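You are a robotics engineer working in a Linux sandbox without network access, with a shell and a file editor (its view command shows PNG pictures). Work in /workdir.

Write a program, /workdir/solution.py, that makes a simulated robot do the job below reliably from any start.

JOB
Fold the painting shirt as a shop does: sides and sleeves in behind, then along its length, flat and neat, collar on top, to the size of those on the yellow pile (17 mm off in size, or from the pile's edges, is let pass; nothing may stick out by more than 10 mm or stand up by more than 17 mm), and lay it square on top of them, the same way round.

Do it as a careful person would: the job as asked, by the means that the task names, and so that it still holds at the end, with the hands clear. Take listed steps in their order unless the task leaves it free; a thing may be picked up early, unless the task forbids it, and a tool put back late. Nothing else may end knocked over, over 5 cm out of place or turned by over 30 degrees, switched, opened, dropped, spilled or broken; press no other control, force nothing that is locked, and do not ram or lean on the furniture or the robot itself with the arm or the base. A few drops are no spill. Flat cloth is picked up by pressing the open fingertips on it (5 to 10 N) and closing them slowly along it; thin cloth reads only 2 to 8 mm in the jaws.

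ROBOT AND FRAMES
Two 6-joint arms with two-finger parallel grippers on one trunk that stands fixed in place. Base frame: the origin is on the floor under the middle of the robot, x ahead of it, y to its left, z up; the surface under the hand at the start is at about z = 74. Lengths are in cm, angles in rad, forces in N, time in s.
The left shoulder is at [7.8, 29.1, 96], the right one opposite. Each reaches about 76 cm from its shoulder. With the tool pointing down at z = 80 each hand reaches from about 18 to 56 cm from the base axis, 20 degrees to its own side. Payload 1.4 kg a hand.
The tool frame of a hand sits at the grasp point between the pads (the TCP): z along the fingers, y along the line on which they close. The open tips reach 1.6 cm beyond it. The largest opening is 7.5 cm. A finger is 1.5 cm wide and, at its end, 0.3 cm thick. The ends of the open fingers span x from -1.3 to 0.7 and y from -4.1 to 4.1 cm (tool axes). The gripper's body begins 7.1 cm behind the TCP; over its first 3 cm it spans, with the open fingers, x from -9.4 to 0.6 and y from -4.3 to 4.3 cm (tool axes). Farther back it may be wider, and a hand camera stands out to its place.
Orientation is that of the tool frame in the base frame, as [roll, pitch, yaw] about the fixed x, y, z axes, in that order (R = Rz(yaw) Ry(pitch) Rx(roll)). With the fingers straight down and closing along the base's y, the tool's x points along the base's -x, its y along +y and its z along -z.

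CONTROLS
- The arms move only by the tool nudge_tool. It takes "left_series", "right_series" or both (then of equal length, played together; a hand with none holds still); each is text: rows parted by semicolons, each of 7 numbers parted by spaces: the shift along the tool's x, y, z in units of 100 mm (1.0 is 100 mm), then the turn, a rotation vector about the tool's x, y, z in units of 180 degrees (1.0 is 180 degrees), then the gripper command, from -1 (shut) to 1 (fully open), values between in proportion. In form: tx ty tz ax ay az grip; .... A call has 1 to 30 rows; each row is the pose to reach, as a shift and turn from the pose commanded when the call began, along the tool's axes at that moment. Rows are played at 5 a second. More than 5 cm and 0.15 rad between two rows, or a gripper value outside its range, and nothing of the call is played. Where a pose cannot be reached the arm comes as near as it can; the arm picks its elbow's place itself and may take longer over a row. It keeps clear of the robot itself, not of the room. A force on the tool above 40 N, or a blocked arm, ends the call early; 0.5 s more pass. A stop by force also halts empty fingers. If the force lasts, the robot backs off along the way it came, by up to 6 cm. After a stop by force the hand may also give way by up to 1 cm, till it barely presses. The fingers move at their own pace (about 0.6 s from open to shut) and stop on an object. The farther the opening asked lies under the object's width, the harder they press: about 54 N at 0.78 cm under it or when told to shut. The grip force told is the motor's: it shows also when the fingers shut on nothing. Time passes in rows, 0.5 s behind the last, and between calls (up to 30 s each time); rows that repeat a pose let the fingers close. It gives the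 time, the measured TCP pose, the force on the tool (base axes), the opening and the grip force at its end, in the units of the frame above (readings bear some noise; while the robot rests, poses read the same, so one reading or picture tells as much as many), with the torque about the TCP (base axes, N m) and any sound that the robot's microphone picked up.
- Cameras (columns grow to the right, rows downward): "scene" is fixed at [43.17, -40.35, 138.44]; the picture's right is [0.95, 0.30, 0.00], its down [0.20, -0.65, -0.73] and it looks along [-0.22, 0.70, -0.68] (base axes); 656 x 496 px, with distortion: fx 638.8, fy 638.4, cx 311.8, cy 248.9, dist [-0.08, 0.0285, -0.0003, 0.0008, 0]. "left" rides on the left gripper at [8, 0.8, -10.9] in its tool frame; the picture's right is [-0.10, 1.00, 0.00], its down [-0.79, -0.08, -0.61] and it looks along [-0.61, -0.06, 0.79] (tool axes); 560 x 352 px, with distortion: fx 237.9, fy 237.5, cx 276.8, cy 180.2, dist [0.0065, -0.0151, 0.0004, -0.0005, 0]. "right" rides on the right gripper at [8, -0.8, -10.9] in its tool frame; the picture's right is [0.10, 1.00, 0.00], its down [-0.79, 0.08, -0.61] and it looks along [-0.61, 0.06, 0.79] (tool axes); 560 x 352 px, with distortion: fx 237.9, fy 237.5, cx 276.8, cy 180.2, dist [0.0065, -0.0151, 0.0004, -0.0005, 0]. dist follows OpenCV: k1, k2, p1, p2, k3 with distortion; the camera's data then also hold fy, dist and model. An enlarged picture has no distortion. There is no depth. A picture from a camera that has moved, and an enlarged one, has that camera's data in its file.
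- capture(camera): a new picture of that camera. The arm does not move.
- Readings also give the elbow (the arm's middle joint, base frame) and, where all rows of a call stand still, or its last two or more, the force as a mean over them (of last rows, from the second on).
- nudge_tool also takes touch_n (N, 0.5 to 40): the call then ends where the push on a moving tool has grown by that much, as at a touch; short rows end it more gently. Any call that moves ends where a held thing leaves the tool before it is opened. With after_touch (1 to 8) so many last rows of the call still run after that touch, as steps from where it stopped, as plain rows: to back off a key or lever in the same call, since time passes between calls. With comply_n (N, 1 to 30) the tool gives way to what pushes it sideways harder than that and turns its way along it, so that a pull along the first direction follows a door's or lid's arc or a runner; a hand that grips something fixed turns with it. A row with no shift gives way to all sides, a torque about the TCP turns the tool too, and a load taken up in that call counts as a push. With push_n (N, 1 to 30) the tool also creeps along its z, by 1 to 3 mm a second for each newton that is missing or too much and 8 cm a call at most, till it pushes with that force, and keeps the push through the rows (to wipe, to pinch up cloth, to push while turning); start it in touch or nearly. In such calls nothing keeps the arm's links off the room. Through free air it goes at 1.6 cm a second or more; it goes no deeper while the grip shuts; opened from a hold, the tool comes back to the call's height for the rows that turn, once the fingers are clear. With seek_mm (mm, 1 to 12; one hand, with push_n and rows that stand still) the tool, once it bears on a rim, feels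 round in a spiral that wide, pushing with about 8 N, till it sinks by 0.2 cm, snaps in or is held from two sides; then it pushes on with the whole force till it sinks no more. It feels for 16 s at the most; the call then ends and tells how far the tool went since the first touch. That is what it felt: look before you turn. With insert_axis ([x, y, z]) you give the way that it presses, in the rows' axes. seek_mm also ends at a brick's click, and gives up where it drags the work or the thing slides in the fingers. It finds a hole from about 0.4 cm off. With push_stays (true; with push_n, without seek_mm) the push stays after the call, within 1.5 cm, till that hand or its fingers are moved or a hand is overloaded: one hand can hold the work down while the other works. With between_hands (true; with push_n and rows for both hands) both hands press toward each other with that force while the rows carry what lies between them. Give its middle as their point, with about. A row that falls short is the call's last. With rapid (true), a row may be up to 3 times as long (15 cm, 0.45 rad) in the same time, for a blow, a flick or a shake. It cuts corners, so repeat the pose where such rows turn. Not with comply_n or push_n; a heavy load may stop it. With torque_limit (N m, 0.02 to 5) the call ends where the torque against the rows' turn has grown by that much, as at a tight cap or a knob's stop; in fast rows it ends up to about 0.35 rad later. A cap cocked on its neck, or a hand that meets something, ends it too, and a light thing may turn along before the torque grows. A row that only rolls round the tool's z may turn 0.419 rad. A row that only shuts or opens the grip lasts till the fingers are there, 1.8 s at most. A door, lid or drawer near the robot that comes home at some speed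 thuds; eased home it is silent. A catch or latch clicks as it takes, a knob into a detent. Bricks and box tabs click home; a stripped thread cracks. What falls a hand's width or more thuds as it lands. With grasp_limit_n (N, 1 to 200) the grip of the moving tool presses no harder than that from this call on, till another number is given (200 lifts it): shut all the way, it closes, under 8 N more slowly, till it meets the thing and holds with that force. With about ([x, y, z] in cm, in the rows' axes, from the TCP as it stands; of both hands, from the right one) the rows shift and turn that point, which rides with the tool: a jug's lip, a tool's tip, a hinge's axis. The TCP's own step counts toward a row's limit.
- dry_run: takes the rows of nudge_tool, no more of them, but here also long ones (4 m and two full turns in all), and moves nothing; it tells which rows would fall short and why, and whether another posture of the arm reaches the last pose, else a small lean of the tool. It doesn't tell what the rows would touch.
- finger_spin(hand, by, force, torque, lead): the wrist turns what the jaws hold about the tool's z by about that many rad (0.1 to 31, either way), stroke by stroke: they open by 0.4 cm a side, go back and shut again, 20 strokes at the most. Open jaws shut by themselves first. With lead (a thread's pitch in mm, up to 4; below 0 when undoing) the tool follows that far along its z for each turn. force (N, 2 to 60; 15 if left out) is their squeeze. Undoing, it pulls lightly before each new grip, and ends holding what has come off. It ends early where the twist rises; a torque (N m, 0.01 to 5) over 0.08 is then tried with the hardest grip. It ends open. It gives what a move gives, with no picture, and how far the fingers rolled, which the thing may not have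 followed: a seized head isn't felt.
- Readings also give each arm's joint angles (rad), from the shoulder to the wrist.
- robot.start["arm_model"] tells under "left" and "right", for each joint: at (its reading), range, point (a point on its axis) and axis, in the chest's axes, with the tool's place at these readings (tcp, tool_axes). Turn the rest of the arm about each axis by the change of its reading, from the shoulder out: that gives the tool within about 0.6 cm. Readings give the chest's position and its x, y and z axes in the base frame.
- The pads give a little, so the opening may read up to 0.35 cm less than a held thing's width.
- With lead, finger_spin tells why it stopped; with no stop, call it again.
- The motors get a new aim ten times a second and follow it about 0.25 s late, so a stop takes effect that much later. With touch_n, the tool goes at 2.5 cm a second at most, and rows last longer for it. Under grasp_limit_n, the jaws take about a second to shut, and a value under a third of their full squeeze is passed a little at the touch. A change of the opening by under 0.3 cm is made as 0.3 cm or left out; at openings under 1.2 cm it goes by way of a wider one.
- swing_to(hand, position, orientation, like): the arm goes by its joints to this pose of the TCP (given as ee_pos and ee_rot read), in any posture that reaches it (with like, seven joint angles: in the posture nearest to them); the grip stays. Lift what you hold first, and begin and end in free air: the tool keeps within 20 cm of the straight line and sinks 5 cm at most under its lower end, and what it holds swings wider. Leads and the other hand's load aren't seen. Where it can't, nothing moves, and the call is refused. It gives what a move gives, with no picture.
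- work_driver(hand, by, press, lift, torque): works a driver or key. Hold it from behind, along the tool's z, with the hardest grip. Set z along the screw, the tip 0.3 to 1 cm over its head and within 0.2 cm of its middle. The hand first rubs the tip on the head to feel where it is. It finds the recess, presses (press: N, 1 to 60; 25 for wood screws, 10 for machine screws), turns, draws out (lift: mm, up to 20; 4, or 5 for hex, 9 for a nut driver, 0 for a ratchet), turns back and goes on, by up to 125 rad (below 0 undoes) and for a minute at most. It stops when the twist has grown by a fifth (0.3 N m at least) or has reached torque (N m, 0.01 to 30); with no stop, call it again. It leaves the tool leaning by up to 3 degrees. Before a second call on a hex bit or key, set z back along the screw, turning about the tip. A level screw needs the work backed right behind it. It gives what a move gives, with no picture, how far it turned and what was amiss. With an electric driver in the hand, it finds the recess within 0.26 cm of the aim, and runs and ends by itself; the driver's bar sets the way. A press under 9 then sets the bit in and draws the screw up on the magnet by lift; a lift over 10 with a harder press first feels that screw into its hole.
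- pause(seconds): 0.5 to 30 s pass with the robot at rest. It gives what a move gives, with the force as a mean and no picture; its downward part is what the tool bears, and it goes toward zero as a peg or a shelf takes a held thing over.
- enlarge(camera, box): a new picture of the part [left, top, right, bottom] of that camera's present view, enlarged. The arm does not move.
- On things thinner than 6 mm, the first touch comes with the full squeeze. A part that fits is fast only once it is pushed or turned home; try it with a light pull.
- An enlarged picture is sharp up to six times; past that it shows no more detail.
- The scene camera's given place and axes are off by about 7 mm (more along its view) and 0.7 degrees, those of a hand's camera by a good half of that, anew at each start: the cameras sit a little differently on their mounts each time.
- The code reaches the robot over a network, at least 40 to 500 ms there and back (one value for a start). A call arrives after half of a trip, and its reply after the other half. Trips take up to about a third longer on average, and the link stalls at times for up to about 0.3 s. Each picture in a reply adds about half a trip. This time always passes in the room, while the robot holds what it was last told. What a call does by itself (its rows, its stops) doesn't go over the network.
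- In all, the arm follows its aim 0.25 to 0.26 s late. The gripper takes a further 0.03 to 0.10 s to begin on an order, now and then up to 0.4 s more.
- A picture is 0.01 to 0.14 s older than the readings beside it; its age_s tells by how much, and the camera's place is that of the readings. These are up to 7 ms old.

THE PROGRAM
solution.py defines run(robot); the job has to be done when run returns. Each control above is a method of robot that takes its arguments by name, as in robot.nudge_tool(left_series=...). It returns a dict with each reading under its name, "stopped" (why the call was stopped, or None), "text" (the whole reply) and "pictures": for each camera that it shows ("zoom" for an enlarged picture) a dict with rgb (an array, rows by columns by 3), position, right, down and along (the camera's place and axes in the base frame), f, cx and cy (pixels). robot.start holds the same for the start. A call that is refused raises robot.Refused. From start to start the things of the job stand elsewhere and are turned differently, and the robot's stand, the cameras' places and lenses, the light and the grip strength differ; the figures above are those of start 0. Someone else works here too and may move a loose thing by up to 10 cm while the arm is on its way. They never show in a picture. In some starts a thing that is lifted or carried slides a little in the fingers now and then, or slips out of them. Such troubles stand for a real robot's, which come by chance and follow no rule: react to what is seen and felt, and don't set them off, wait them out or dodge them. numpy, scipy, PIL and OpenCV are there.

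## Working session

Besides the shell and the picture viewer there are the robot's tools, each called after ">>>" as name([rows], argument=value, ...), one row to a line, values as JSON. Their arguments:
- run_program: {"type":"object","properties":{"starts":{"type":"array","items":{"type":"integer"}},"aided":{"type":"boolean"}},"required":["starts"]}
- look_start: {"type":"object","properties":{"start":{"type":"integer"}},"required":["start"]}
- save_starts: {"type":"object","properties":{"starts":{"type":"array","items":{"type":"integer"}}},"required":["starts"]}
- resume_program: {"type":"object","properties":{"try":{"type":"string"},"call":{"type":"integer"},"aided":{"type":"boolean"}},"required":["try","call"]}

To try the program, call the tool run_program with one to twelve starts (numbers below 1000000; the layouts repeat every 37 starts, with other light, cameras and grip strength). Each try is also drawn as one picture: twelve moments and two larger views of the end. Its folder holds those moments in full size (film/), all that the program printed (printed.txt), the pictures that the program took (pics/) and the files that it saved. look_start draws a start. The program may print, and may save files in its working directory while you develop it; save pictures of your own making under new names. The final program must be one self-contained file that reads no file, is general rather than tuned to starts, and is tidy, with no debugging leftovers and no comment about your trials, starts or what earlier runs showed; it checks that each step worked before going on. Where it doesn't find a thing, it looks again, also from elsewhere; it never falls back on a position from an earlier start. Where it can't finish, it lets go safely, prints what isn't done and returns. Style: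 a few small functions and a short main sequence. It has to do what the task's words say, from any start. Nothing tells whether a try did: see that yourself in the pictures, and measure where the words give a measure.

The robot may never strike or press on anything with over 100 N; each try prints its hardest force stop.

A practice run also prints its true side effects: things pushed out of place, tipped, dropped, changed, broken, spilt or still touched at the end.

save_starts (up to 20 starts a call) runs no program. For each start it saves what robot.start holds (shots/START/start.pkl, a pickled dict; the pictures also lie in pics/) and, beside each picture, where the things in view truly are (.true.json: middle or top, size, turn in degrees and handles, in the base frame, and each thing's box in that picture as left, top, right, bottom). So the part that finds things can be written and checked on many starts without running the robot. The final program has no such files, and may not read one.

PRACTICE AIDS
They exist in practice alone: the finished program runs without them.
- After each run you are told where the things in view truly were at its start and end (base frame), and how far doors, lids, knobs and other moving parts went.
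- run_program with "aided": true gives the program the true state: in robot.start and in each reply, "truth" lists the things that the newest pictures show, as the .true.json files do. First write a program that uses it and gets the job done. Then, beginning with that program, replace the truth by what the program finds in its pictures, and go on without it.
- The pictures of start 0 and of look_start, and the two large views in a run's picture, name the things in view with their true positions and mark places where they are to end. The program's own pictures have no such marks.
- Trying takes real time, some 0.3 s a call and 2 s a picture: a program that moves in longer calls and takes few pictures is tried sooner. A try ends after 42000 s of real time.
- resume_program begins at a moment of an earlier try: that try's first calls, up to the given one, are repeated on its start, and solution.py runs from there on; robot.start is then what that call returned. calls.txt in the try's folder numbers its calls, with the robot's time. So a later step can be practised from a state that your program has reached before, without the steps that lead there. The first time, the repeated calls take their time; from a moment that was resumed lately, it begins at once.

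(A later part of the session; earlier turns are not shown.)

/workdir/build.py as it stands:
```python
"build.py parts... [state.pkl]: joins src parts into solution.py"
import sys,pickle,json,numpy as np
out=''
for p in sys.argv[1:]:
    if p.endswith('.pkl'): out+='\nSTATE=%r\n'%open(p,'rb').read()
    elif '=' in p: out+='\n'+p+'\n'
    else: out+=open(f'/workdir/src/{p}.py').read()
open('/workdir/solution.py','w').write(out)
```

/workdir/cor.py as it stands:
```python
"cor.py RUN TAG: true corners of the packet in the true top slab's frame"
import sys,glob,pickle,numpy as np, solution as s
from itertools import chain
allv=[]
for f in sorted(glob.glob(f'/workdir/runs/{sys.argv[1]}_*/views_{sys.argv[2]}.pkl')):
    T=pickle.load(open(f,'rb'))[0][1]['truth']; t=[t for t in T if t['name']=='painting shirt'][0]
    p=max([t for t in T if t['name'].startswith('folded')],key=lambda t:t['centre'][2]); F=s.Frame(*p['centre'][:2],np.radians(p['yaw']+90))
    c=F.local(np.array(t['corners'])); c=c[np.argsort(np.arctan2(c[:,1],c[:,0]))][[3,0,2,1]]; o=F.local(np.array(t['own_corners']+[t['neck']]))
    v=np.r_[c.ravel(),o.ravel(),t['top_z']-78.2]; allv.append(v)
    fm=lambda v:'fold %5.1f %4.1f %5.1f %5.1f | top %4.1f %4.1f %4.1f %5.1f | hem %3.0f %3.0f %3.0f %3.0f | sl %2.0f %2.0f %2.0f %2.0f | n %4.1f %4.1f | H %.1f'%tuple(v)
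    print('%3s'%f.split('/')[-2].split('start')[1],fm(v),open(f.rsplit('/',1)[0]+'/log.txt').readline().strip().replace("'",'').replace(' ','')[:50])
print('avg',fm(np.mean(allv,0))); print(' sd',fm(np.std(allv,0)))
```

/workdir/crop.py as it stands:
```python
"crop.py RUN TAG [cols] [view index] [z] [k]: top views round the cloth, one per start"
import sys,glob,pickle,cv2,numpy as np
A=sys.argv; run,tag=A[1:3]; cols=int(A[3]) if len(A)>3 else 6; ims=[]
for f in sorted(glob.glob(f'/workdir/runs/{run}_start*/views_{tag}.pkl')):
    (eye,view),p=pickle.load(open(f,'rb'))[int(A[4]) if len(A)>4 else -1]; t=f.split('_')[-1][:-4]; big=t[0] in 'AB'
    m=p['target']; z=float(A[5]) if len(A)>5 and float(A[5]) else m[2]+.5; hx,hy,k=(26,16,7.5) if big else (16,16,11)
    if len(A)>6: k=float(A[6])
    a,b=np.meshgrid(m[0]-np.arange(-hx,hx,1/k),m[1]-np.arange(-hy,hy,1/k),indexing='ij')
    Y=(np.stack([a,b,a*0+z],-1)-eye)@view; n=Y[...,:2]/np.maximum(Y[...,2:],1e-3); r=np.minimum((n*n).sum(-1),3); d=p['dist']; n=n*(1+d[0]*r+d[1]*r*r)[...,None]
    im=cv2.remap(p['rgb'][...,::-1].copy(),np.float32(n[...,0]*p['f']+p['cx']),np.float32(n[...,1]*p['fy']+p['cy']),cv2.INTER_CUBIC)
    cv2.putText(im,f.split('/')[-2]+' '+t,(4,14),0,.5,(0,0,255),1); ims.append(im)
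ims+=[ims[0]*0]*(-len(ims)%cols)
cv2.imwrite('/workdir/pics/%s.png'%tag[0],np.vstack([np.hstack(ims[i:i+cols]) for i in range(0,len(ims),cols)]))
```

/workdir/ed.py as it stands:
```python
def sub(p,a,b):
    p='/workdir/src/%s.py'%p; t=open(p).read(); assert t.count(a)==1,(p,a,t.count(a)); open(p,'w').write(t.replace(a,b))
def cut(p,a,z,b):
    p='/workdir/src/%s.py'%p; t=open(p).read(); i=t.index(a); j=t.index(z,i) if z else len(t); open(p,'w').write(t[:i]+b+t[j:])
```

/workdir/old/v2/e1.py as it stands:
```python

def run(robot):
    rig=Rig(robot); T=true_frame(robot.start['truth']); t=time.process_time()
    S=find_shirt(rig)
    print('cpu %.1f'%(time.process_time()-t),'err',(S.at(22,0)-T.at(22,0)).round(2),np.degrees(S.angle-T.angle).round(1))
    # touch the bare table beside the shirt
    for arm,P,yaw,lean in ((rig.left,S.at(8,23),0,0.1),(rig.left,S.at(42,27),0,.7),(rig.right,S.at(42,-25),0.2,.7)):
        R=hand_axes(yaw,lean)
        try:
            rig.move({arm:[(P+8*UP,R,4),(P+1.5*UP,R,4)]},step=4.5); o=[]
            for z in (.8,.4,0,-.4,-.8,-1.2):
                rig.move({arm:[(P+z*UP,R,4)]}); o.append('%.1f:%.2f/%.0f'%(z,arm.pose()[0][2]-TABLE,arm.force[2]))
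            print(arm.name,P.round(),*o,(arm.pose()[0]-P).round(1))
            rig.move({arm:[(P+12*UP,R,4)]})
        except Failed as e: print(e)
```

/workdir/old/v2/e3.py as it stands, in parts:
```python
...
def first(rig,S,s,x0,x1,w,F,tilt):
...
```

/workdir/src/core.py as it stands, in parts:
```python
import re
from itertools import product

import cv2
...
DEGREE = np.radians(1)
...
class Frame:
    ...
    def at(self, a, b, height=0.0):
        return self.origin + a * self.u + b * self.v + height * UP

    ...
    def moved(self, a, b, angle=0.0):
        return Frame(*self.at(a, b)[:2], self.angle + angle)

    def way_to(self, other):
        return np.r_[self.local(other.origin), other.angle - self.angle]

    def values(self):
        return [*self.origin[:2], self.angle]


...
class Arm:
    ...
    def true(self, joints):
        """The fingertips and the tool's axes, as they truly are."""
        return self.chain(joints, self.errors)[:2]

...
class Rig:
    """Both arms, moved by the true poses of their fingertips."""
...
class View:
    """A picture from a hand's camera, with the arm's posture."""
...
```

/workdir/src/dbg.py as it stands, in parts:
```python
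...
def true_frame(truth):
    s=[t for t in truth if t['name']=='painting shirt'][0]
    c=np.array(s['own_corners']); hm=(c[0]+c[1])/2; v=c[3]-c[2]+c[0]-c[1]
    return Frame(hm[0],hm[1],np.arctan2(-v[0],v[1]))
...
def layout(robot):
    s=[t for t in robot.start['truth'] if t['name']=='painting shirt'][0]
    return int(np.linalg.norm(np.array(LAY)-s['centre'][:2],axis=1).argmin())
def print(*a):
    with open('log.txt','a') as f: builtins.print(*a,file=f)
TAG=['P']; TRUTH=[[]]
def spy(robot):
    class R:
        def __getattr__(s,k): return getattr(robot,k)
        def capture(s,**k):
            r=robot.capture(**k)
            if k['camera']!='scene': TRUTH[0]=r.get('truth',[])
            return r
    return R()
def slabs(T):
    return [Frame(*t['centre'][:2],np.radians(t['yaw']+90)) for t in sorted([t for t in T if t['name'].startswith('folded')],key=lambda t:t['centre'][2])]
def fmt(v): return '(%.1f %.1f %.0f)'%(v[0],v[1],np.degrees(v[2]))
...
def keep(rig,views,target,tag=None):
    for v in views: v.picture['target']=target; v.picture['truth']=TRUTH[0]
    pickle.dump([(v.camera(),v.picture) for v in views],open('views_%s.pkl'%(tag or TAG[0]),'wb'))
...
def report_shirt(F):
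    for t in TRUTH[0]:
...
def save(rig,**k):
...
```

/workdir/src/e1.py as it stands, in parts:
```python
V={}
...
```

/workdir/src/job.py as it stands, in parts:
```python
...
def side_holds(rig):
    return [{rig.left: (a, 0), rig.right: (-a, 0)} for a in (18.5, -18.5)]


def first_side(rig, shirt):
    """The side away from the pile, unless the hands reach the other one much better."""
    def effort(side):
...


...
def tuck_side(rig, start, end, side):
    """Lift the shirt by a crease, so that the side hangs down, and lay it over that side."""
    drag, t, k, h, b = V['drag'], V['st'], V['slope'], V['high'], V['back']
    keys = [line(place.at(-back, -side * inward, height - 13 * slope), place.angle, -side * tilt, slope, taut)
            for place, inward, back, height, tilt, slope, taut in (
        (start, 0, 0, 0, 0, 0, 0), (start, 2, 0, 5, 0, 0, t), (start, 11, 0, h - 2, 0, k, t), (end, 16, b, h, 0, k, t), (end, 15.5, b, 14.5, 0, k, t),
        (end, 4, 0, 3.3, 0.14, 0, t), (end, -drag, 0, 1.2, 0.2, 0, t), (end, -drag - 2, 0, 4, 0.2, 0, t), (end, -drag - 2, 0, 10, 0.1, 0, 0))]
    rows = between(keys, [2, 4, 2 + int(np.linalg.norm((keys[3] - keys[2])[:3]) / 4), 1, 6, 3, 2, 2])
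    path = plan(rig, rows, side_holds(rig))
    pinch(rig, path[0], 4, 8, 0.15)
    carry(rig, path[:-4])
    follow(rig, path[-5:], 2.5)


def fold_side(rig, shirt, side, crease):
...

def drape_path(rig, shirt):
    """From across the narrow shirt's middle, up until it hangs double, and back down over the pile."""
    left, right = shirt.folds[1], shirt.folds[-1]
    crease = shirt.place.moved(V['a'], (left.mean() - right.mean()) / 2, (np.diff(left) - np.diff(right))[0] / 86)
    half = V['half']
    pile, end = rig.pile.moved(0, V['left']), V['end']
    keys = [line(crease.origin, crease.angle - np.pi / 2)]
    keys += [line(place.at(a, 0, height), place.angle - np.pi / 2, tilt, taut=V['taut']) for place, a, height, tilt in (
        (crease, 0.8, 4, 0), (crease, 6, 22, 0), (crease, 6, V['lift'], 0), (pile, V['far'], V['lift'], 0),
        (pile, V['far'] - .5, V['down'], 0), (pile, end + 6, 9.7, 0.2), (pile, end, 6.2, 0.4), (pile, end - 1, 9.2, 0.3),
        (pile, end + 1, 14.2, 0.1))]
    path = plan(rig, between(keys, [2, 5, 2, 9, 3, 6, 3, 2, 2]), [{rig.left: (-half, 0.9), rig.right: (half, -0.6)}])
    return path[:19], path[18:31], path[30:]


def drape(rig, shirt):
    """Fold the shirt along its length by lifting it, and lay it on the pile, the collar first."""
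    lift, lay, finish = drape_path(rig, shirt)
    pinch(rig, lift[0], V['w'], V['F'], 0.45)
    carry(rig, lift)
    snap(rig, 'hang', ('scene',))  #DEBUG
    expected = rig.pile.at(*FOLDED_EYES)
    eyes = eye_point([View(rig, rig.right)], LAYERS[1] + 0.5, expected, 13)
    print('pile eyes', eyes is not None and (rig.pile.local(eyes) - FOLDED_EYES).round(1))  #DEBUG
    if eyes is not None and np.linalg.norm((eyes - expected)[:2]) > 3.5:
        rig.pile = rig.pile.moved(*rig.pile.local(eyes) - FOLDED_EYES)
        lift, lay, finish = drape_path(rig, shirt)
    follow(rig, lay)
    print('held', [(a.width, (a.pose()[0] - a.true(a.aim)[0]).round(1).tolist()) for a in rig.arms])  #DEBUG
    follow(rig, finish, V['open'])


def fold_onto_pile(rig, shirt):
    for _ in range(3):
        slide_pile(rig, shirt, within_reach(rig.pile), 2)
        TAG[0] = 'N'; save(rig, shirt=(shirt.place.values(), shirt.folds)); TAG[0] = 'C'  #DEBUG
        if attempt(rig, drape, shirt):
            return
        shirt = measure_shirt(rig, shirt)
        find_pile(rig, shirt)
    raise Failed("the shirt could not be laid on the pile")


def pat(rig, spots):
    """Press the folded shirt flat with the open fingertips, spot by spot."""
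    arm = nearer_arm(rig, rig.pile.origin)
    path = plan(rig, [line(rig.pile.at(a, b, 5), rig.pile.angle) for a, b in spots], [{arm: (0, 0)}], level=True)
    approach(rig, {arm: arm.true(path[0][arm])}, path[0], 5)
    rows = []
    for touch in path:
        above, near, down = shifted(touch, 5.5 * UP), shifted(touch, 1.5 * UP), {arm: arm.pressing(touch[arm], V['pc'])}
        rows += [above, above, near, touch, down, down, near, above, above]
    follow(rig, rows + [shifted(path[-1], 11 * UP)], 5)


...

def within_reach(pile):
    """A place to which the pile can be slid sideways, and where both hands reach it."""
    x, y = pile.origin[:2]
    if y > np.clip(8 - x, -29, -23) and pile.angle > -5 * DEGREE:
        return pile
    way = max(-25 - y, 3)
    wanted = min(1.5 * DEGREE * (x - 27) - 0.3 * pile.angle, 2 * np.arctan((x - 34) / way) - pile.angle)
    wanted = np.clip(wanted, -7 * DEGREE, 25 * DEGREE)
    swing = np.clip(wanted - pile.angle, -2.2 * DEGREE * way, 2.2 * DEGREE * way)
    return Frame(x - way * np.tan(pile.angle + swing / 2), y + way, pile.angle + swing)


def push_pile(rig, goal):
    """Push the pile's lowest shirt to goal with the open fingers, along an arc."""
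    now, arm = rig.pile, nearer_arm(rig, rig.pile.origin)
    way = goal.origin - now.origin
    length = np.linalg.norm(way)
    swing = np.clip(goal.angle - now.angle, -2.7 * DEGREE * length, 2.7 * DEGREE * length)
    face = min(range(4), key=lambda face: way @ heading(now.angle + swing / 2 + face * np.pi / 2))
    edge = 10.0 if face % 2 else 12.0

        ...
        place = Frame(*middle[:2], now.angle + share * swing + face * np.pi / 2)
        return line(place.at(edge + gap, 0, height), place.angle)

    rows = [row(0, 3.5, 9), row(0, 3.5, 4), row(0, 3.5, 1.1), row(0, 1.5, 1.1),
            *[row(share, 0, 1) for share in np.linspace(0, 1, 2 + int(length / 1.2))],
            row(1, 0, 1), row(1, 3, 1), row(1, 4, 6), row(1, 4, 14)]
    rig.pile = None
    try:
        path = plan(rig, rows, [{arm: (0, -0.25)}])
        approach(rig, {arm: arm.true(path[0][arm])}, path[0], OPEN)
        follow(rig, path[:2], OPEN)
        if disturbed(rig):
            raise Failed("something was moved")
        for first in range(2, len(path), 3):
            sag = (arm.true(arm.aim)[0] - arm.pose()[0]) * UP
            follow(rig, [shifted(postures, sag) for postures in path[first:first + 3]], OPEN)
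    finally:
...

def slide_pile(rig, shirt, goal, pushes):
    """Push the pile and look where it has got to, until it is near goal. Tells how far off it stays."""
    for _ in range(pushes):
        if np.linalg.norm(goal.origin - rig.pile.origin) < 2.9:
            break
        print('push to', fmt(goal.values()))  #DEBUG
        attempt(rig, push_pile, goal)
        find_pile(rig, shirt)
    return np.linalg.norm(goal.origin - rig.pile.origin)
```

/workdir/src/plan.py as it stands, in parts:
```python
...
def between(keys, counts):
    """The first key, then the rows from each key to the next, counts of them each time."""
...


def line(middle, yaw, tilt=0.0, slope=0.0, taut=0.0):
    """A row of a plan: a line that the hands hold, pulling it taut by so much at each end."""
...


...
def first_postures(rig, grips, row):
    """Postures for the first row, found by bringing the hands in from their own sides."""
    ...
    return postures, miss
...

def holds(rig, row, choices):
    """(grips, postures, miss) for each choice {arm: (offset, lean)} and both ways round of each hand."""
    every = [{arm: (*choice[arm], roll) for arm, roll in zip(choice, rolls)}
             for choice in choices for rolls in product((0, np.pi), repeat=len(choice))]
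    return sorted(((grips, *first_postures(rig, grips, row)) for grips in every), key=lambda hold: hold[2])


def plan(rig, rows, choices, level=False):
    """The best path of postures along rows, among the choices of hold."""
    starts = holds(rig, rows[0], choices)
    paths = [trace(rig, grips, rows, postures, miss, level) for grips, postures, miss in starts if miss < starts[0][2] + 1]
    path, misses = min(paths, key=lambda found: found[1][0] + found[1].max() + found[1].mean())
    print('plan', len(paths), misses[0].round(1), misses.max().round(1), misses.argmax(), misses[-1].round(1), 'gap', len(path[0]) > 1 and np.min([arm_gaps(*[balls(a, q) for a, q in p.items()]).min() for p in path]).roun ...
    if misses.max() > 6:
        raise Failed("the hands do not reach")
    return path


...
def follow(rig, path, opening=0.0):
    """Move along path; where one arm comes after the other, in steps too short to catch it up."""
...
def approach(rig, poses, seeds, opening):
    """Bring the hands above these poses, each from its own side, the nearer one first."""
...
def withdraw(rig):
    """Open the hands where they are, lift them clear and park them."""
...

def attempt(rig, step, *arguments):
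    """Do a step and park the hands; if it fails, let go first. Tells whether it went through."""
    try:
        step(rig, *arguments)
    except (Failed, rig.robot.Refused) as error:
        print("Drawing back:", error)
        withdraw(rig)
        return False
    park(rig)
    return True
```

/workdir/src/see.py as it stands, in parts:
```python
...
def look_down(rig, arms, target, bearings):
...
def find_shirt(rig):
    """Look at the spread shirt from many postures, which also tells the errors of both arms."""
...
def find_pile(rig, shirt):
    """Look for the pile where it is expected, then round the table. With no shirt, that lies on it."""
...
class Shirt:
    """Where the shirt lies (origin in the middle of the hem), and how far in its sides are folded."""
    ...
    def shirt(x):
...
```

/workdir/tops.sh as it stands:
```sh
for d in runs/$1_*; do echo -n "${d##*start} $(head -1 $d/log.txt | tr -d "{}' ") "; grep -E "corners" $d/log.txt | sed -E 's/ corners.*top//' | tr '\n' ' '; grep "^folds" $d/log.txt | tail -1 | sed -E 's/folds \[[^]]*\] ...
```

```bash
cd /workdir; export OMP_NUM_THREADS=1; mkdir -p old/v4; cp src/* old/v4/; python - <<'E'
from ed import *
cut('plan','def holds(','def plan(','''def either_way(grips):
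    """These grips {arm: (offset, lean)} with each hand either way round."""
    return [{arm: (*grips[arm], roll) for arm, roll in zip(grips, rolls)} for rolls in product((0, np.pi), repeat=len(grips))]


def holds(rig, row, choices):
    """(grips, postures, miss) for each choice of grips, the easiest first."""
    return sorted(((grips, *first_postures(rig, grips, row)) for grips in choices), key=lambda hold: hold[2])


''')
sub('plan','def attempt(','''def release(rig, path, opening):
    try:
        follow(rig, path, opening)
    except Failed:
        withdraw(rig)


def attempt(''')
sub('core','import re\n','import re\nfrom copy import copy\n')
sub('job','return [{rig.left: (a, 0), rig.right: (-a, 0)} for a in (18.5, -18.5)]','return [grips for a in (18.5, -18.5) for grips in either_way({rig.left: (a, 0), rig.right: (-a, 0)})]')
sub('job','follow(rig, path[-5:], 2.5)','release(rig, path[-5:], 2.5)')
sub('job',"follow(rig, finish, V['open'])","keep(rig, [View(rig, rig.right)], rig.pile.origin, 'L')  #DEBUG\n    release(rig, finish, V['open'])")
sub('job','[{arm: (0, 0)}]','either_way({arm: (0, 0)})')
sub('job','[{arm: (0, -0.25)}]','either_way({arm: (0, -0.25)})')
cut('job','def drape_path','def drape(','''def drape_grips(rig):
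    return {rig.left: (-V['half'], 0.82, 0), rig.right: (V['half'], -0.52, 0)}


def across(place, a, height, tilt):
    return line(place.at(a, 0, height), place.angle - np.pi / 2, tilt, taut=V['taut'])


def laying_keys(pile):
    """From over the pile's collar down to its near edge, where the trunk may leave little room, and away."""
    cramped = np.clip((35.5 - pile.origin[0]) / 6, 0, 1)
    end = np.array([V['end'], 6.2, 0.4]) + cramped * np.array([1.3, 2.5, -0.4])
    keys = [(V['far'], V['lift'], V['tilt']), (V['far'] - 0.5, V['down'], V['tilt']), (-2.8, 9.7 + cramped, 0.4 - 0.2 * cramped),
            end, end + [-0.7, 3, -0.1], (-7, 14.2, end[2])]
    return [across(pile.moved(0, V['left']), *key) for key in keys]


def drape_path(rig, shirt):
    """From across the narrow shirt's middle, up until it hangs double, and back down over the pile."""
    left, right = shirt.folds[1], shirt.folds[-1]
    crease = shirt.place.moved(V['a'], (left.mean() - right.mean()) / 2, (np.diff(left) - np.diff(right))[0] / 86)
    keys = [line(crease.origin, crease.angle - np.pi / 2), across(crease, 0.8, 4, 0), across(crease, 6, 22, 0.8 * V['tilt']),
            across(crease, 6, V['lift'], V['tilt']), *laying_keys(rig.pile)]
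    path = plan(rig, between(keys, [2, 5, 2, 9, 3, 6, 3, 2, 2]), [drape_grips(rig)])
    return path[:19], path[18:31], path[30:]


''')
cut('job','def within_reach','def push_pile','''def within_reach(rig):
    """Among the places to which the pile can be slid sideways, a near one that both hands reach well."""
    def effort(place):
        trial, keys = copy(rig), laying_keys(place)
        trial.pile = place
        misses = [first_postures(trial, drape_grips(rig), keys[i])[1] for i in (0, 3)]
        return 2 * misses[0] + misses[1] + 0.15 * keys[3][2] + 0.03 * np.linalg.norm(place.origin - rig.pile.origin)

    inward = -np.sign(rig.pile.origin[1])
    arcs = [(inward * way, way * curve * DEGREE) for way in np.arange(4, abs(rig.pile.origin[1]) - 20, 3)
            for curve in np.linspace(-2.2, 2.2, 9)]
    places = [rig.pile.moved(-way * np.sin(swing / 2), way * np.cos(swing / 2), swing) for way, swing in arcs]
    return min([rig.pile] + [place for place in places if abs(place.origin[1]) < 36 and abs(place.angle - 0.15) < 0.3], key=effort)


''')
cut('job','def slide_pile',None,'''def slide_pile(rig, shirt, goal):
    """Unless the pile is near goal, push it there and look where it has got to."""
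    if np.linalg.norm(goal.origin - rig.pile.origin) > 2.9:
        print('push to', fmt(goal.values()))  #DEBUG
        attempt(rig, push_pile, goal)
        find_pile(rig, shirt)
''')
sub('job','within_reach(rig.pile), 2)','within_reach(rig))')
open('src/e1.py','w').write('''V={}
BASE=dict(c1=(9.4,9.1),c2=(8.4,8.1),drag=2.5,a=21.3,half=4.0,end=-8.8,lift=27.5,far=10,down=25,taut=.7,w=7.3,pc=5,F=10,left=0,open=3,st=1,slope=0,high=18,back=0,tilt=.55)
A=dict(c1=(8.6,9.3),c2=(7.6,8.3)); B=dict(c1=(8,9.5),c2=(7,8.5))
VAR={24:A,26:{},2:B,16:A,7:B,4:A,5:B,18:{},19:A,21:B,11:{},36:A}
def check(rig,tag):
    TAG[0]=tag; look_down(rig,[rig.right],rig.pile.at(0,0,5),(.7,-.7)); report_shirt(slabs(TRUTH[0])[1])
def square(rig,side):
    arm=rig.right
    rows=[line(rig.pile.at(a,side*b,h),rig.pile.angle+side*np.pi/2) for a in (5,) for b,h in ((13.5,10),(13.5,6),(13.5,3.6),(12,3.6),(11,3.6),(10.3,4.8),(9.5,4.8),(8.5,4.8),(8.5,4.8),(11,5),(11,11))]
    path=plan(rig,rows,either_way({arm:(0,0)}),level=True)
    approach(rig,{arm:arm.true(path[0][arm])},path[0],5); follow(rig,path,5)
def run(robot):
    robot=spy(robot); rig=Rig(robot); V.update(BASE); V.update(VAR.get(layout(robot),{})); print(VAR.get(layout(robot))); t=time.time()
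    try:
        TAG[0]='P'; shirt=Shirt(find_shirt(rig),{}); print('shirt err',fmt(true_frame(robot.start['truth']).way_to(shirt.place)))
        find_pile(rig,shirt); home=rig.pile; save(rig)
        side=first_side(rig,shirt)
        TAG[0]='A'; shirt=fold_side(rig,shirt,side,V['c1']); report_shirt(shirt.place)
        TAG[0]='B'; shirt=fold_side(rig,shirt,-side,V['c2']); report_shirt(shirt.place)
        TAG[0]='N'; fold_onto_pile(rig,shirt); check(rig,'C'); save(rig)
        attempt(rig,pat,[(5,4.8),(5,-4.8),(0,-4.8),(0,4.8),(-5,4.8),(-5,-4.8),(-9.7,-4.8),(-9.7,4.8)]); check(rig,'E')
        attempt(rig,square,1); attempt(rig,square,-1); check(rig,'S')
        TAG[0]='D'; slide_pile(rig,None,home); slide_pile(rig,None,home)
    except (Failed,robot.Refused) as e: print('FAIL',e)
    print('real',time.time()-t)
''')
E
python build.py core plan see job dbg e1; time (python mock.py 24 26 2 16 7 4 > m1.txt & python mock.py 5 18 19 21 11 36 14 > m2.txt; wait); cat m1.txt m2.txt | sed -E 's/travel via[^|]*\|//g'
```

```text
 24 0.9/1.2@9 g5 | 0.9/1.4@9 g5 | push to (30.6 -32.4 3) | 0.0/0.0@0 | 0.6/0.6@0 g5 | 0.0/0.3@7 | 0.0/0.0@0 | 0.0/0.0@10 | push to (30.9 -36.4 7) | 0.0/0.0@10 | 
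 26 1.7/1.7@0 g2 | 1.0/1.5@9 g4 | push to (31.1 -30.8 1) | 0.0/0.0@0 | 0.6/0.6@0 g5 | 0.0/0.2@7 | 0.0/0.0@0 | 0.0/0.0@10 | push to (32.2 -40.7 12) | 0.0/0.0@15 | 
 2 1.1/1.4@6 g4 | 1.3/1.7@9 g4 | push to (33.1 -32.5 3) | 0.1/0.1@0 | 0.6/0.6@0 g5 | 0.0/0.1@7 | 0.0/0.0@0 | 0.0/0.0@10 | push to (33.9 -48.5 3) | 0.0/0.0@22 | 
 16 1.3/1.4@6 g3 | 1.1/1.6@9 g4 | push to (32.0 -27.4 2) | 0.0/0.0@0 | 0.6/0.6@0 g5 | 0.0/0.1@6 | 0.0/0.0@10 | 0.0/0.0@0 | push to (32.0 -31.4 -2) | 0.0/0.0@10 | 
 7  1.3/1.9@8 g3 | 1.3/1.4@9 g4 | 0.6/0.6@0 g5 | 0.0/0.0@2 | 0.0/0.0@0 | 0.0/0.0@0 | 
 4   2.9/2.9@0 g2 | 1.4/2.5@9 g3 | push to (37.5 -24.4 19) | 0.0/0.0@0 | 0.7/0.7@0 g5 | 0.0/0.0@2 | 0.0/0.0@0 | 0.0/0.0@10 | push to (39.1 -28.1 28) | 0.0/0.0@0 | 
 5 1.5/1.9@6 g4 | 1.4/1.7@9 g3 | push to (43.7 -23.6 14) | 0.0/0.0@29 | 0.6/0.6@0 g5 | 0.0/0.0@2 | 0.0/0.0@0 | 0.0/0.0@10 | push to (40.9 -48.4 -27) | 0.0/0.0@29 | 
 18 1.6/1.9@23 g2 | 1.4/1.7@9 g2 | push to (45.7 -22.8 12) | 0.0/0.0@19 | 0.6/0.6@0 g5 | 0.0/0.0@2 | 0.0/0.0@0 | 0.0/0.0@10 | push to (46.1 -35.8 -9) | 0.0/0.0@19 | 
 19 1.3/1.7@23 g3 | 1.3/1.8@9 g3 | push to (38.0 -30.5 12) | 0.3/0.3@0 | 0.6/0.6@0 g5 | 0.0/0.0@2 | 0.0/0.0@0 | 0.0/0.0@10 | push to (41.5 -43.0 19) | 0.0/0.0@19 | 
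 21 1.1/1.3@6 g4 | 1.1/1.6@9 g4 | push to (39.0 -28.5 16) | 0.2/0.2@0 | 0.6/0.6@0 g5 | 0.0/0.0@2 | 0.0/0.0@0 | 0.0/0.0@10 | push to (41.6 -35.0 28) | 0.0/0.0@14 | 
 11 1.9/2.0@21 g2 | 1.2/1.8@9 g3 | push to (49.0 -21.6 9) | 0.1/0.1@0 | 0.6/0.6@0 g5 | 0.1/0.1@0 | 0.0/0.0@10 | 0.0/0.0@10 | push to (50.6 -31.5 9) | 0.0/0.0@17 | 
 36 1.8/1.9@1 g2 | 1.2/2.0@9 g4 | push to (40.4 -26.7 16) | 0.4/0.4@0 | 0.6/0.6@0 g5 | 0.0/0.0@2 | 0.0/0.0@0 | 0.0/0.0@10 | push to (44.7 -39.0 23) | 0.0/0.0@19 | 
 14 1.2/1.3@22 g3 | 1.0/1.5@9 g5 | push to (49.6 -23.5 9) | 0.0/0.0@27 | 0.6/0.6@0 g5 | 0.1/0.1@1 | 0.0/0.0@10 | 0.0/0.0@10 | push to (46.2 -45.2 -27) | 0.0/0.0@27 | 
real	3m28.794s
user	4m55.343s
sys	0m0.291s
```

>>> run_program(starts=[98,100,76,90,81,78,79,92,93,95,85,110], aided=true)

```text
start 98: the program ran to its end; ended at 225 s after 158 calls; force stops 0; side effects: none; picture: runs/026_start98/film.png
truly, at the start (base frame, cm): painting shirt middle [47.0, 6.8, 74.2], its own corners (two of the hem, then the upper outer ends) [[20.0, 16.0, 74.2], [29.7, -15.9, 74.2], [65.3, -14.0, 74.3], [50.6, 34.3, 74.3]], the middle of its top edge [66.4, 12.7, 74.2], 100% lying open; folded painting shirt middle [29.8, -37.6, 77.1], turned -81.0 degrees; folded painting shirt middle [30.9, -36.4, 75.0], turned -83.0 degrees
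truly, at the end (base frame, cm): painting shirt middle [28.4, -35.6, 79.3], its own corners (two of the hem, then the upper outer ends) [[34.7, -27.5, 78.3], [36.3, -35.3, 78.9], [34.9, -31.1, 79.0], [34.4, -38.3, 79.3]], the middle of its top edge [40.1, -36.4, 78.3], 29% lying open; folded painting shirt middle [29.3, -34.8, 77.1], turned -84.0 degrees; folded painting shirt middle [30.6, -34.0, 75.0], turned -85.0 degrees

start 100: the program ran to its end; ended at 260 s after 174 calls; force stops 0; side effects: none; picture: runs/026_start100/film.png
truly, at the start (base frame, cm): painting shirt middle [43.3, 2.0, 74.2], its own corners (two of the hem, then the upper outer ends) [[21.4, 20.2, 74.2], [19.1, -13.0, 74.2], [53.0, -24.0, 74.3], [56.5, 26.3, 74.3]], the middle of its top edge [63.5, 0.5, 74.2], 100% lying open; folded painting shirt middle [31.2, -41.9, 77.1], turned -75.0 degrees; folded painting shirt middle [32.2, -40.7, 75.0], turned -78.0 degrees
truly, at the end (base frame, cm): painting shirt middle [29.5, -41.6, 79.3], its own corners (two of the hem, then the upper outer ends) [[36.2, -33.4, 78.3], [37.4, -44.1, 78.6], [34.5, -36.4, 79.3], [35.2, -43.3, 78.9]], the middle of its top edge [41.7, -40.2, 78.3], 30% lying open; folded painting shirt middle [30.4, -41.5, 77.1], turned -78.0 degrees; folded painting shirt middle [31.6, -40.4, 75.0], turned -78.0 degrees

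start 76: the program ran to its end; ended at 253 s after 176 calls; force stops 0; side effects: none; picture: runs/026_start76/film.png
truly, at the start (base frame, cm): painting shirt middle [46.4, -3.0, 74.2], its own corners (two of the hem, then the upper outer ends) [[21.4, 10.7, 74.2], [25.5, -22.4, 74.2], [60.9, -26.7, 74.3], [54.7, 23.4, 74.3]], the middle of its top edge [66.5, -0.6, 74.2], 100% lying open; folded painting shirt middle [32.7, -49.2, 77.1], turned -85.0 degrees; folded painting shirt middle [33.9, -48.5, 75.0], turned -87.0 degrees
truly, at the end (base frame, cm): painting shirt middle [31.7, -48.5, 79.3], its own corners (two of the hem, then the upper outer ends) [[38.2, -43.6, 78.4], [38.6, -50.3, 79.0], [37.9, -43.3, 79.7], [38.3, -48.7, 78.3]], the middle of its top edge [44.5, -49.3, 78.3], 30% lying open; folded painting shirt middle [32.8, -48.6, 77.1], turned -87.0 degrees; folded painting shirt middle [34.1, -48.1, 75.0], turned -88.0 degrees

start 90: the program ran to its end; ended at 306 s after 169 calls; force stops 0; side effects: none; picture: runs/026_start90/film.png
truly, at the start (base frame, cm): painting shirt middle [46.9, 1.8, 74.2], its own corners (two of the hem, then the upper outer ends) [[22.3, 16.2, 74.2], [25.4, -17.0, 74.2], [60.7, -22.3, 74.3], [56.0, 27.9, 74.3]], the middle of its top edge [67.1, 3.6, 74.2], 100% lying open; folded painting shirt middle [31.0, -31.7, 77.1], turned -90.0 degrees; folded painting shirt middle [32.0, -31.4, 75.0], turned -92.0 degrees
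truly, at the end (base frame, cm): painting shirt middle [29.8, -31.4, 79.5], its own corners (two of the hem, then the upper outer ends) [[37.7, -28.0, 78.4], [34.9, -33.4, 78.5], [36.0, -26.2, 81.0], [36.0, -35.1, 78.9]], the middle of its top edge [42.3, -32.5, 78.3], 28% lying open; folded painting shirt middle [31.2, -31.5, 77.1], turned -93.0 degrees; folded painting shirt middle [32.2, -31.4, 75.0], turned -93.0 degrees

start 81: the program ran to its end; ended at 215 s after 141 calls; force stops 0; side effects: none; picture: runs/026_start81/film.png
truly, at the start (base frame, cm): painting shirt middle [44.4, 13.0, 74.2], its own corners (two of the hem, then the upper outer ends) [[22.4, 31.1, 74.2], [20.2, -2.1, 74.2], [54.2, -13.0, 74.3], [57.5, 37.4, 74.3]], the middle of its top edge [64.7, 11.6, 74.2], 100% lying open; folded painting shirt middle [32.8, -21.8, 77.1], turned -91.0 degrees; folded painting shirt middle [33.8, -21.7, 75.0], turned -94.0 degrees
truly, at the end (base frame, cm): painting shirt middle [32.2, -21.6, 79.4], its own corners (two of the hem, then the upper outer ends) [[40.4, -18.0, 78.6], [41.0, -25.2, 78.6], [37.4, -18.9, 79.1], [40.2, -26.4, 79.4]], the middle of its top edge [44.1, -22.1, 78.2], 28% lying open; folded painting shirt middle [32.8, -21.8, 77.1], turned -91.0 degrees; folded painting shirt middle [33.8, -21.6, 75.0], turned -94.0 degrees

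start 78: the program ran to its end; ended at 289 s after 170 calls; force stops 0; side effects: none; picture: runs/026_start78/film.png
truly, at the start (base frame, cm): painting shirt middle [51.6, 15.1, 74.2], its own corners (two of the hem, then the upper outer ends) [[28.1, 31.3, 74.2], [28.8, -2.0, 74.2], [63.6, -9.9, 74.3], [62.6, 40.6, 74.3]], the middle of its top edge [71.9, 15.5, 74.2], 100% lying open; folded painting shirt middle [38.6, -28.6, 77.1], turned -60.0 degrees; folded painting shirt middle [39.2, -28.1, 75.0], turned -62.0 degrees
truly, at the end (base frame, cm): painting shirt middle [37.4, -29.5, 79.5], its own corners (two of the hem, then the upper outer ends) [[43.5, -20.8, 78.8], [48.2, -28.2, 79.0], [38.7, -23.5, 79.5], [43.4, -31.3, 80.3]], the middle of its top edge [47.6, -25.2, 78.3], 26% lying open; folded painting shirt middle [38.3, -29.0, 77.1], turned -64.0 degrees; folded painting shirt middle [38.9, -28.4, 75.0], turned -64.0 degrees

start 79: the program ran to its end; ended at 275 s after 178 calls; force stops 0; side effects: none; picture: runs/026_start79/film.png
truly, at the start (base frame, cm): painting shirt middle [52.3, -6.6, 74.2], its own corners (two of the hem, then the upper outer ends) [[27.1, 6.8, 74.2], [31.6, -26.2, 74.2], [67.1, -30.1, 74.3], [60.3, 19.9, 74.3]], the middle of its top edge [72.4, -3.9, 74.2], 100% lying open; folded painting shirt middle [40.0, -48.8, 77.1], turned -114.0 degrees; folded painting shirt middle [40.9, -48.4, 75.0], turned -117.0 degrees
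truly, at the end (base frame, cm): painting shirt middle [40.4, -48.3, 79.3], its own corners (two of the hem, then the upper outer ends) [[50.6, -48.8, 78.6], [47.5, -53.3, 79.1], [47.7, -47.3, 79.7], [44.7, -53.2, 79.1]], the middle of its top edge [50.1, -53.6, 78.9], 28% lying open; folded painting shirt middle [41.4, -48.8, 77.1], turned -115.0 degrees; folded painting shirt middle [42.4, -48.5, 75.0], turned -116.0 degrees

start 92: the program ran to its end; ended at 294 s after 173 calls; force stops 0; side effects: none; picture: runs/026_start92/film.png
truly, at the start (base frame, cm): painting shirt middle [52.3, 10.9, 74.2], its own corners (two of the hem, then the upper outer ends) [[27.7, 25.4, 74.2], [30.8, -7.8, 74.2], [66.0, -13.2, 74.3], [61.4, 37.0, 74.3]], the middle of its top edge [72.5, 12.7, 74.2], 100% lying open; folded painting shirt middle [45.1, -35.5, 77.1], turned -97.0 degrees; folded painting shirt middle [46.1, -35.8, 75.0], turned -99.0 degrees
truly, at the end (base frame, cm): painting shirt middle [44.2, -34.1, 79.5], its own corners (two of the hem, then the upper outer ends) [[54.0, -30.3, 79.6], [51.0, -37.5, 78.4], [46.9, -30.0, 80.3], [47.6, -37.7, 79.2]], the middle of its top edge [55.8, -34.4, 78.5], 26% lying open; folded painting shirt middle [45.7, -34.3, 77.1], turned -97.0 degrees; folded painting shirt middle [46.8, -33.8, 75.0], turned -95.0 degrees

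start 93: the program ran to its end; ended at 260 s after 174 calls; force stops 0; side effects: none; picture: runs/026_start93/film.png
truly, at the start (base frame, cm): painting shirt middle [50.9, 6.9, 74.2], its own corners (two of the hem, then the upper outer ends) [[25.8, 20.3, 74.2], [30.2, -12.7, 74.2], [65.6, -16.6, 74.3], [58.9, 33.4, 74.3]], the middle of its top edge [71.0, 9.6, 74.2], 100% lying open; folded painting shirt middle [40.7, -43.8, 77.1], turned -68.0 degrees; folded painting shirt middle [41.5, -43.0, 75.0], turned -71.0 degrees
truly, at the end (base frame, cm): painting shirt middle [38.6, -45.1, 79.3], its own corners (two of the hem, then the upper outer ends) [[45.5, -37.7, 79.1], [45.9, -45.1, 78.3], [44.3, -39.4, 79.4], [46.3, -44.1, 78.3]], the middle of its top edge [50.2, -42.1, 78.3], 29% lying open; folded painting shirt middle [39.8, -44.6, 77.1], turned -75.0 degrees; folded painting shirt middle [40.8, -42.8, 75.0], turned -72.0 degrees

start 95: the program ran to its end; ended at 239 s after 171 calls; force stops 0; side effects: none; picture: runs/026_start95/film.png
truly, at the start (base frame, cm): painting shirt middle [50.7, 8.5, 74.2], its own corners (two of the hem, then the upper outer ends) [[23.8, 18.1, 74.2], [33.0, -13.9, 74.2], [68.7, -12.6, 74.3], [54.7, 35.8, 74.2]], the middle of its top edge [70.2, 14.1, 74.2], 100% lying open; folded painting shirt middle [41.0, -35.5, 77.1], turned -60.0 degrees; folded painting shirt middle [41.6, -35.0, 75.0], turned -62.0 degrees
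truly, at the end (base frame, cm): painting shirt middle [40.0, -37.4, 79.4], its own corners (two of the hem, then the upper outer ends) [[46.6, -32.6, 78.8], [47.2, -33.4, 79.2], [43.5, -30.8, 80.3], [47.2, -37.2, 79.4]], the middle of its top edge [50.1, -33.0, 78.7], 27% lying open; folded painting shirt middle [40.9, -36.6, 77.1], turned -63.0 degrees; folded painting shirt middle [41.5, -35.9, 75.0], turned -62.0 degrees

start 85: the program ran to its end; ended at 316 s after 174 calls; force stops 0; side effects: none; picture: runs/026_start85/film.png
truly, at the start (base frame, cm): painting shirt middle [46.8, 12.1, 74.2], its own corners (two of the hem, then the upper outer ends) [[21.6, 25.5, 74.2], [26.1, -7.5, 74.2], [61.6, -11.4, 74.3], [54.8, 38.6, 74.3]], the middle of its top edge [66.9, 14.8, 74.2], 100% lying open; folded painting shirt middle [49.5, -32.7, 77.1], turned -78.0 degrees; folded painting shirt middle [50.6, -31.5, 75.0], turned -81.0 degrees
truly, at the end (base frame, cm): painting shirt middle [49.4, -33.6, 79.3], its own corners (two of the hem, then the upper outer ends) [[56.3, -27.1, 78.8], [59.1, -36.1, 78.5], [53.9, -28.6, 79.8], [53.8, -33.5, 78.7]], the middle of its top edge [61.1, -30.7, 78.3], 28% lying open; folded painting shirt middle [50.7, -33.2, 77.1], turned -74.0 degrees; folded painting shirt middle [51.6, -31.9, 75.0], turned -75.0 degrees

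start 110: the program ran to its end; ended at 269 s after 172 calls; force stops 0; side effects: none; picture: runs/026_start110/film.png
truly, at the start (base frame, cm): painting shirt middle [50.1, 7.1, 74.2], its own corners (two of the hem, then the upper outer ends) [[28.7, 26.0, 74.2], [25.4, -7.2, 74.2], [59.0, -19.1, 74.3], [63.9, 31.1, 74.3]], the middle of its top edge [70.3, 5.2, 74.2], 100% lying open; folded painting shirt middle [44.0, -39.5, 77.1], turned -64.0 degrees; folded painting shirt middle [44.7, -39.0, 75.0], turned -67.0 degrees
truly, at the end (base frame, cm): painting shirt middle [42.6, -40.9, 79.4], its own corners (two of the hem, then the upper outer ends) [[50.7, -35.1, 78.8], [52.2, -41.5, 78.6], [47.1, -37.1, 78.8], [48.5, -43.2, 79.8]], the middle of its top edge [53.7, -37.6, 78.3], 27% lying open; folded painting shirt middle [43.8, -40.1, 77.1], turned -68.0 degrees; folded painting shirt middle [44.5, -39.2, 75.0], turned -67.0 degrees
```

```bash
cd /workdir; export OMP_NUM_THREADS=1; python fin.py 026 S 6 9; cp pics/C.png pics/S.png; python fin.py 026 E 6 9; python cor.py 026 E; bash tops.sh 026; python crop.py 026 B 12 -1 0 4.6; grep -E "STOP|Drawing" runs/026_*/log.txt | grep -v "left the tool" | cut -c1-170
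```

```text
100 fold -10.3  8.7 -11.2  -7.9 | top  9.3  9.8 11.0  -9.2 | hem   7   7   6  -4 | sl  5  4  4 -3 | n 11.3 -1.0 | H 3.0 {}
110 fold -10.5  8.5 -11.7  -7.9 | top  9.5  9.3  8.7  -8.8 | hem   8   3   7  -4 | sl  4  2  3 -5 | n  9.9 -0.7 | H 3.2 {c1:(8.6,9.3),c2:(7.6,8.3)}
 76 fold -10.7  8.4 -11.4  -8.4 | top 10.1  8.6 10.5 -10.3 | hem   6   5   6  -2 | sl  5  5  6 -0 | n 11.7 -1.3 | H 3.3 {c1:(8,9.5),c2:(7,8.5)}
 78 fold -11.4  6.6 -10.3  -7.7 | top  9.5  9.0  9.7  -7.7 | hem   8   6   9  -4 | sl  2  6  3 -5 | n 10.0  0.3 | H 3.6 {c1:(8.6,9.3),c2:(7.6,8.3)}
 79 fold -10.9  7.8 -10.9  -7.8 | top  7.2 11.1  8.8  -9.5 | hem   8   4   7  -2 | sl  5  4  5 -3 | n  9.7 -0.5 | H 3.3 {c1:(8,9.5),c2:(7,8.5)}
 81 fold -10.5  7.7 -10.4  -8.6 | top 10.2  9.6  8.8 -10.0 | hem   7   4   8  -4 | sl  5  3  7 -5 | n 11.1 -0.3 | H 3.0 {c1:(8,9.5),c2:(7,8.5)}
 85 fold -11.8  8.7 -11.6  -8.8 | top  9.1  9.7 10.3  -8.4 | hem   7   5   7  -6 | sl  4  4  3 -1 | n 10.5 -0.3 | H 2.7 {}
 90 fold -12.0  7.3 -10.8  -8.6 | top  8.7  9.9 10.9  -8.0 | hem   6   4   4  -2 | sl  4  6  5 -3 | n 10.8  0.1 | H 3.3 {c1:(8.6,9.3),c2:(7.6,8.3)}
 92 fold -11.6  7.4 -10.9  -9.0 | top  7.3 10.6 10.8  -6.5 | hem   7   7   6  -2 | sl  1  6  2 -3 | n  9.9  1.5 | H 3.2 {}
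 93 fold -11.7  7.2 -11.7  -9.1 | top  8.6  9.7  9.4 -10.1 | hem   7   6   6  -2 | sl  6  4  6 -1 | n 10.3 -0.2 | H 3.4 {c1:(8.6,9.3),c2:(7.6,8.3)}
 95 fold -11.5  6.1 -10.9  -8.7 | top  7.7 10.4  9.6  -9.5 | hem   7   1   7   0 | sl  5  4  5 -3 | n  9.5 -0.4 | H 3.6 {c1:(8,9.5),c2:(7,8.5)}
 98 fold -11.7  6.7 -10.8  -9.4 | top  9.5  8.3  9.5 -10.6 | hem   6   7   7  -1 | sl  6  3  5 -4 | n 10.5 -2.8 | H 3.1 {c1:(8.6,9.3),c2:(7.6,8.3)}
avg fold -11.2  7.6 -11.1  -8.5 | top  8.9  9.7  9.8  -9.0 | hem   7   5   7  -3 | sl  4  4  5 -3 | n 10.4 -0.5 | H 3.2
 sd fold   0.6  0.8   0.5   0.5 | top  1.0  0.8  0.8   1.2 | hem   1   2   1   2 | sl  1  1  1  1 | n  0.7  1.0 | H 0.2
100  A 76.3 B 76.4 C 82.6 E 81.2 S 81.6 [1, -1] [10.9  7.6  7.9  8.1]  left 0.70  right 0.88  
110 c1:(8.6,9.3),c2:(7.6,8.3) A 76.3 B 76.9 C 82.1 E 81.4 S 81.6 [-1, 1] [7.4 8.6 8.7 7.5]  left 0.65  right 0.70  
76 c1:(8,9.5),c2:(7,8.5) A 76.1 B 76.7 C 82.7 E 81.5 S 81.9 [1, -1] [10.2  8.7  6.5  8.5]  left 0.68  right 0.75  
78 c1:(8.6,9.3),c2:(7.6,8.3) A 76.1 B 77.2 C 82.5 E 81.8 S 82.1 [-1, 1] [8.7 7.  8.1 7.5]  left 0.75  right 0.75  
79 c1:(8,9.5),c2:(7,8.5) A 76.0 B 76.5 C 81.6 E 81.5 S 81.6 [1, -1] [8.6 8.7 7.4 7.6]  left 0.68  right 0.90  
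81 c1:(8,9.5),c2:(7,8.5) A 76.1 B 76.4 C 82.0 E 81.2 S 81.7 [-1, 1] [8.6 8.8 7.  7.9]  left 0.69  right 0.65  
85  A 76.1 B 76.4 C 81.8 E 80.9 S 81.5 [1, -1] [9.7 8.1 9.  8. ]  left 0.59  right 0.88  
90 c1:(8.6,9.3),c2:(7.6,8.3) A 76.0 B 76.6 C 82.2 E 81.5 S 82.3 [1, -1] [9.5 8.2 7.  7.7]  left 0.76  right 0.66  
92  A 76.6 B 77.0 C 82.2 E 81.4 S 82.2 [1, -1] [ 8.1  7.9 10.8  6.2]  left 0.67  right 0.70  
93 c1:(8.6,9.3),c2:(7.6,8.3) A 76.1 B 76.4 C 82.1 E 81.6 S 81.9 [1, -1] [10.5  8.5  7.2  8.1]  left 0.67  right 0.71  
95 c1:(8,9.5),c2:(7,8.5) A 76.2 B 76.6 C 82.0 E 81.8 S 81.9 [1, -1] [8.1 9.2 6.9 8.1]  left 0.70  right 0.67  
98 c1:(8.6,9.3),c2:(7.6,8.3) A 76.1 B 76.4 C 82.2 E 81.3 S 81.5 [1, -1] [9.2 8.7 7.3 8.4]  left 0.64  right 0.67  
```

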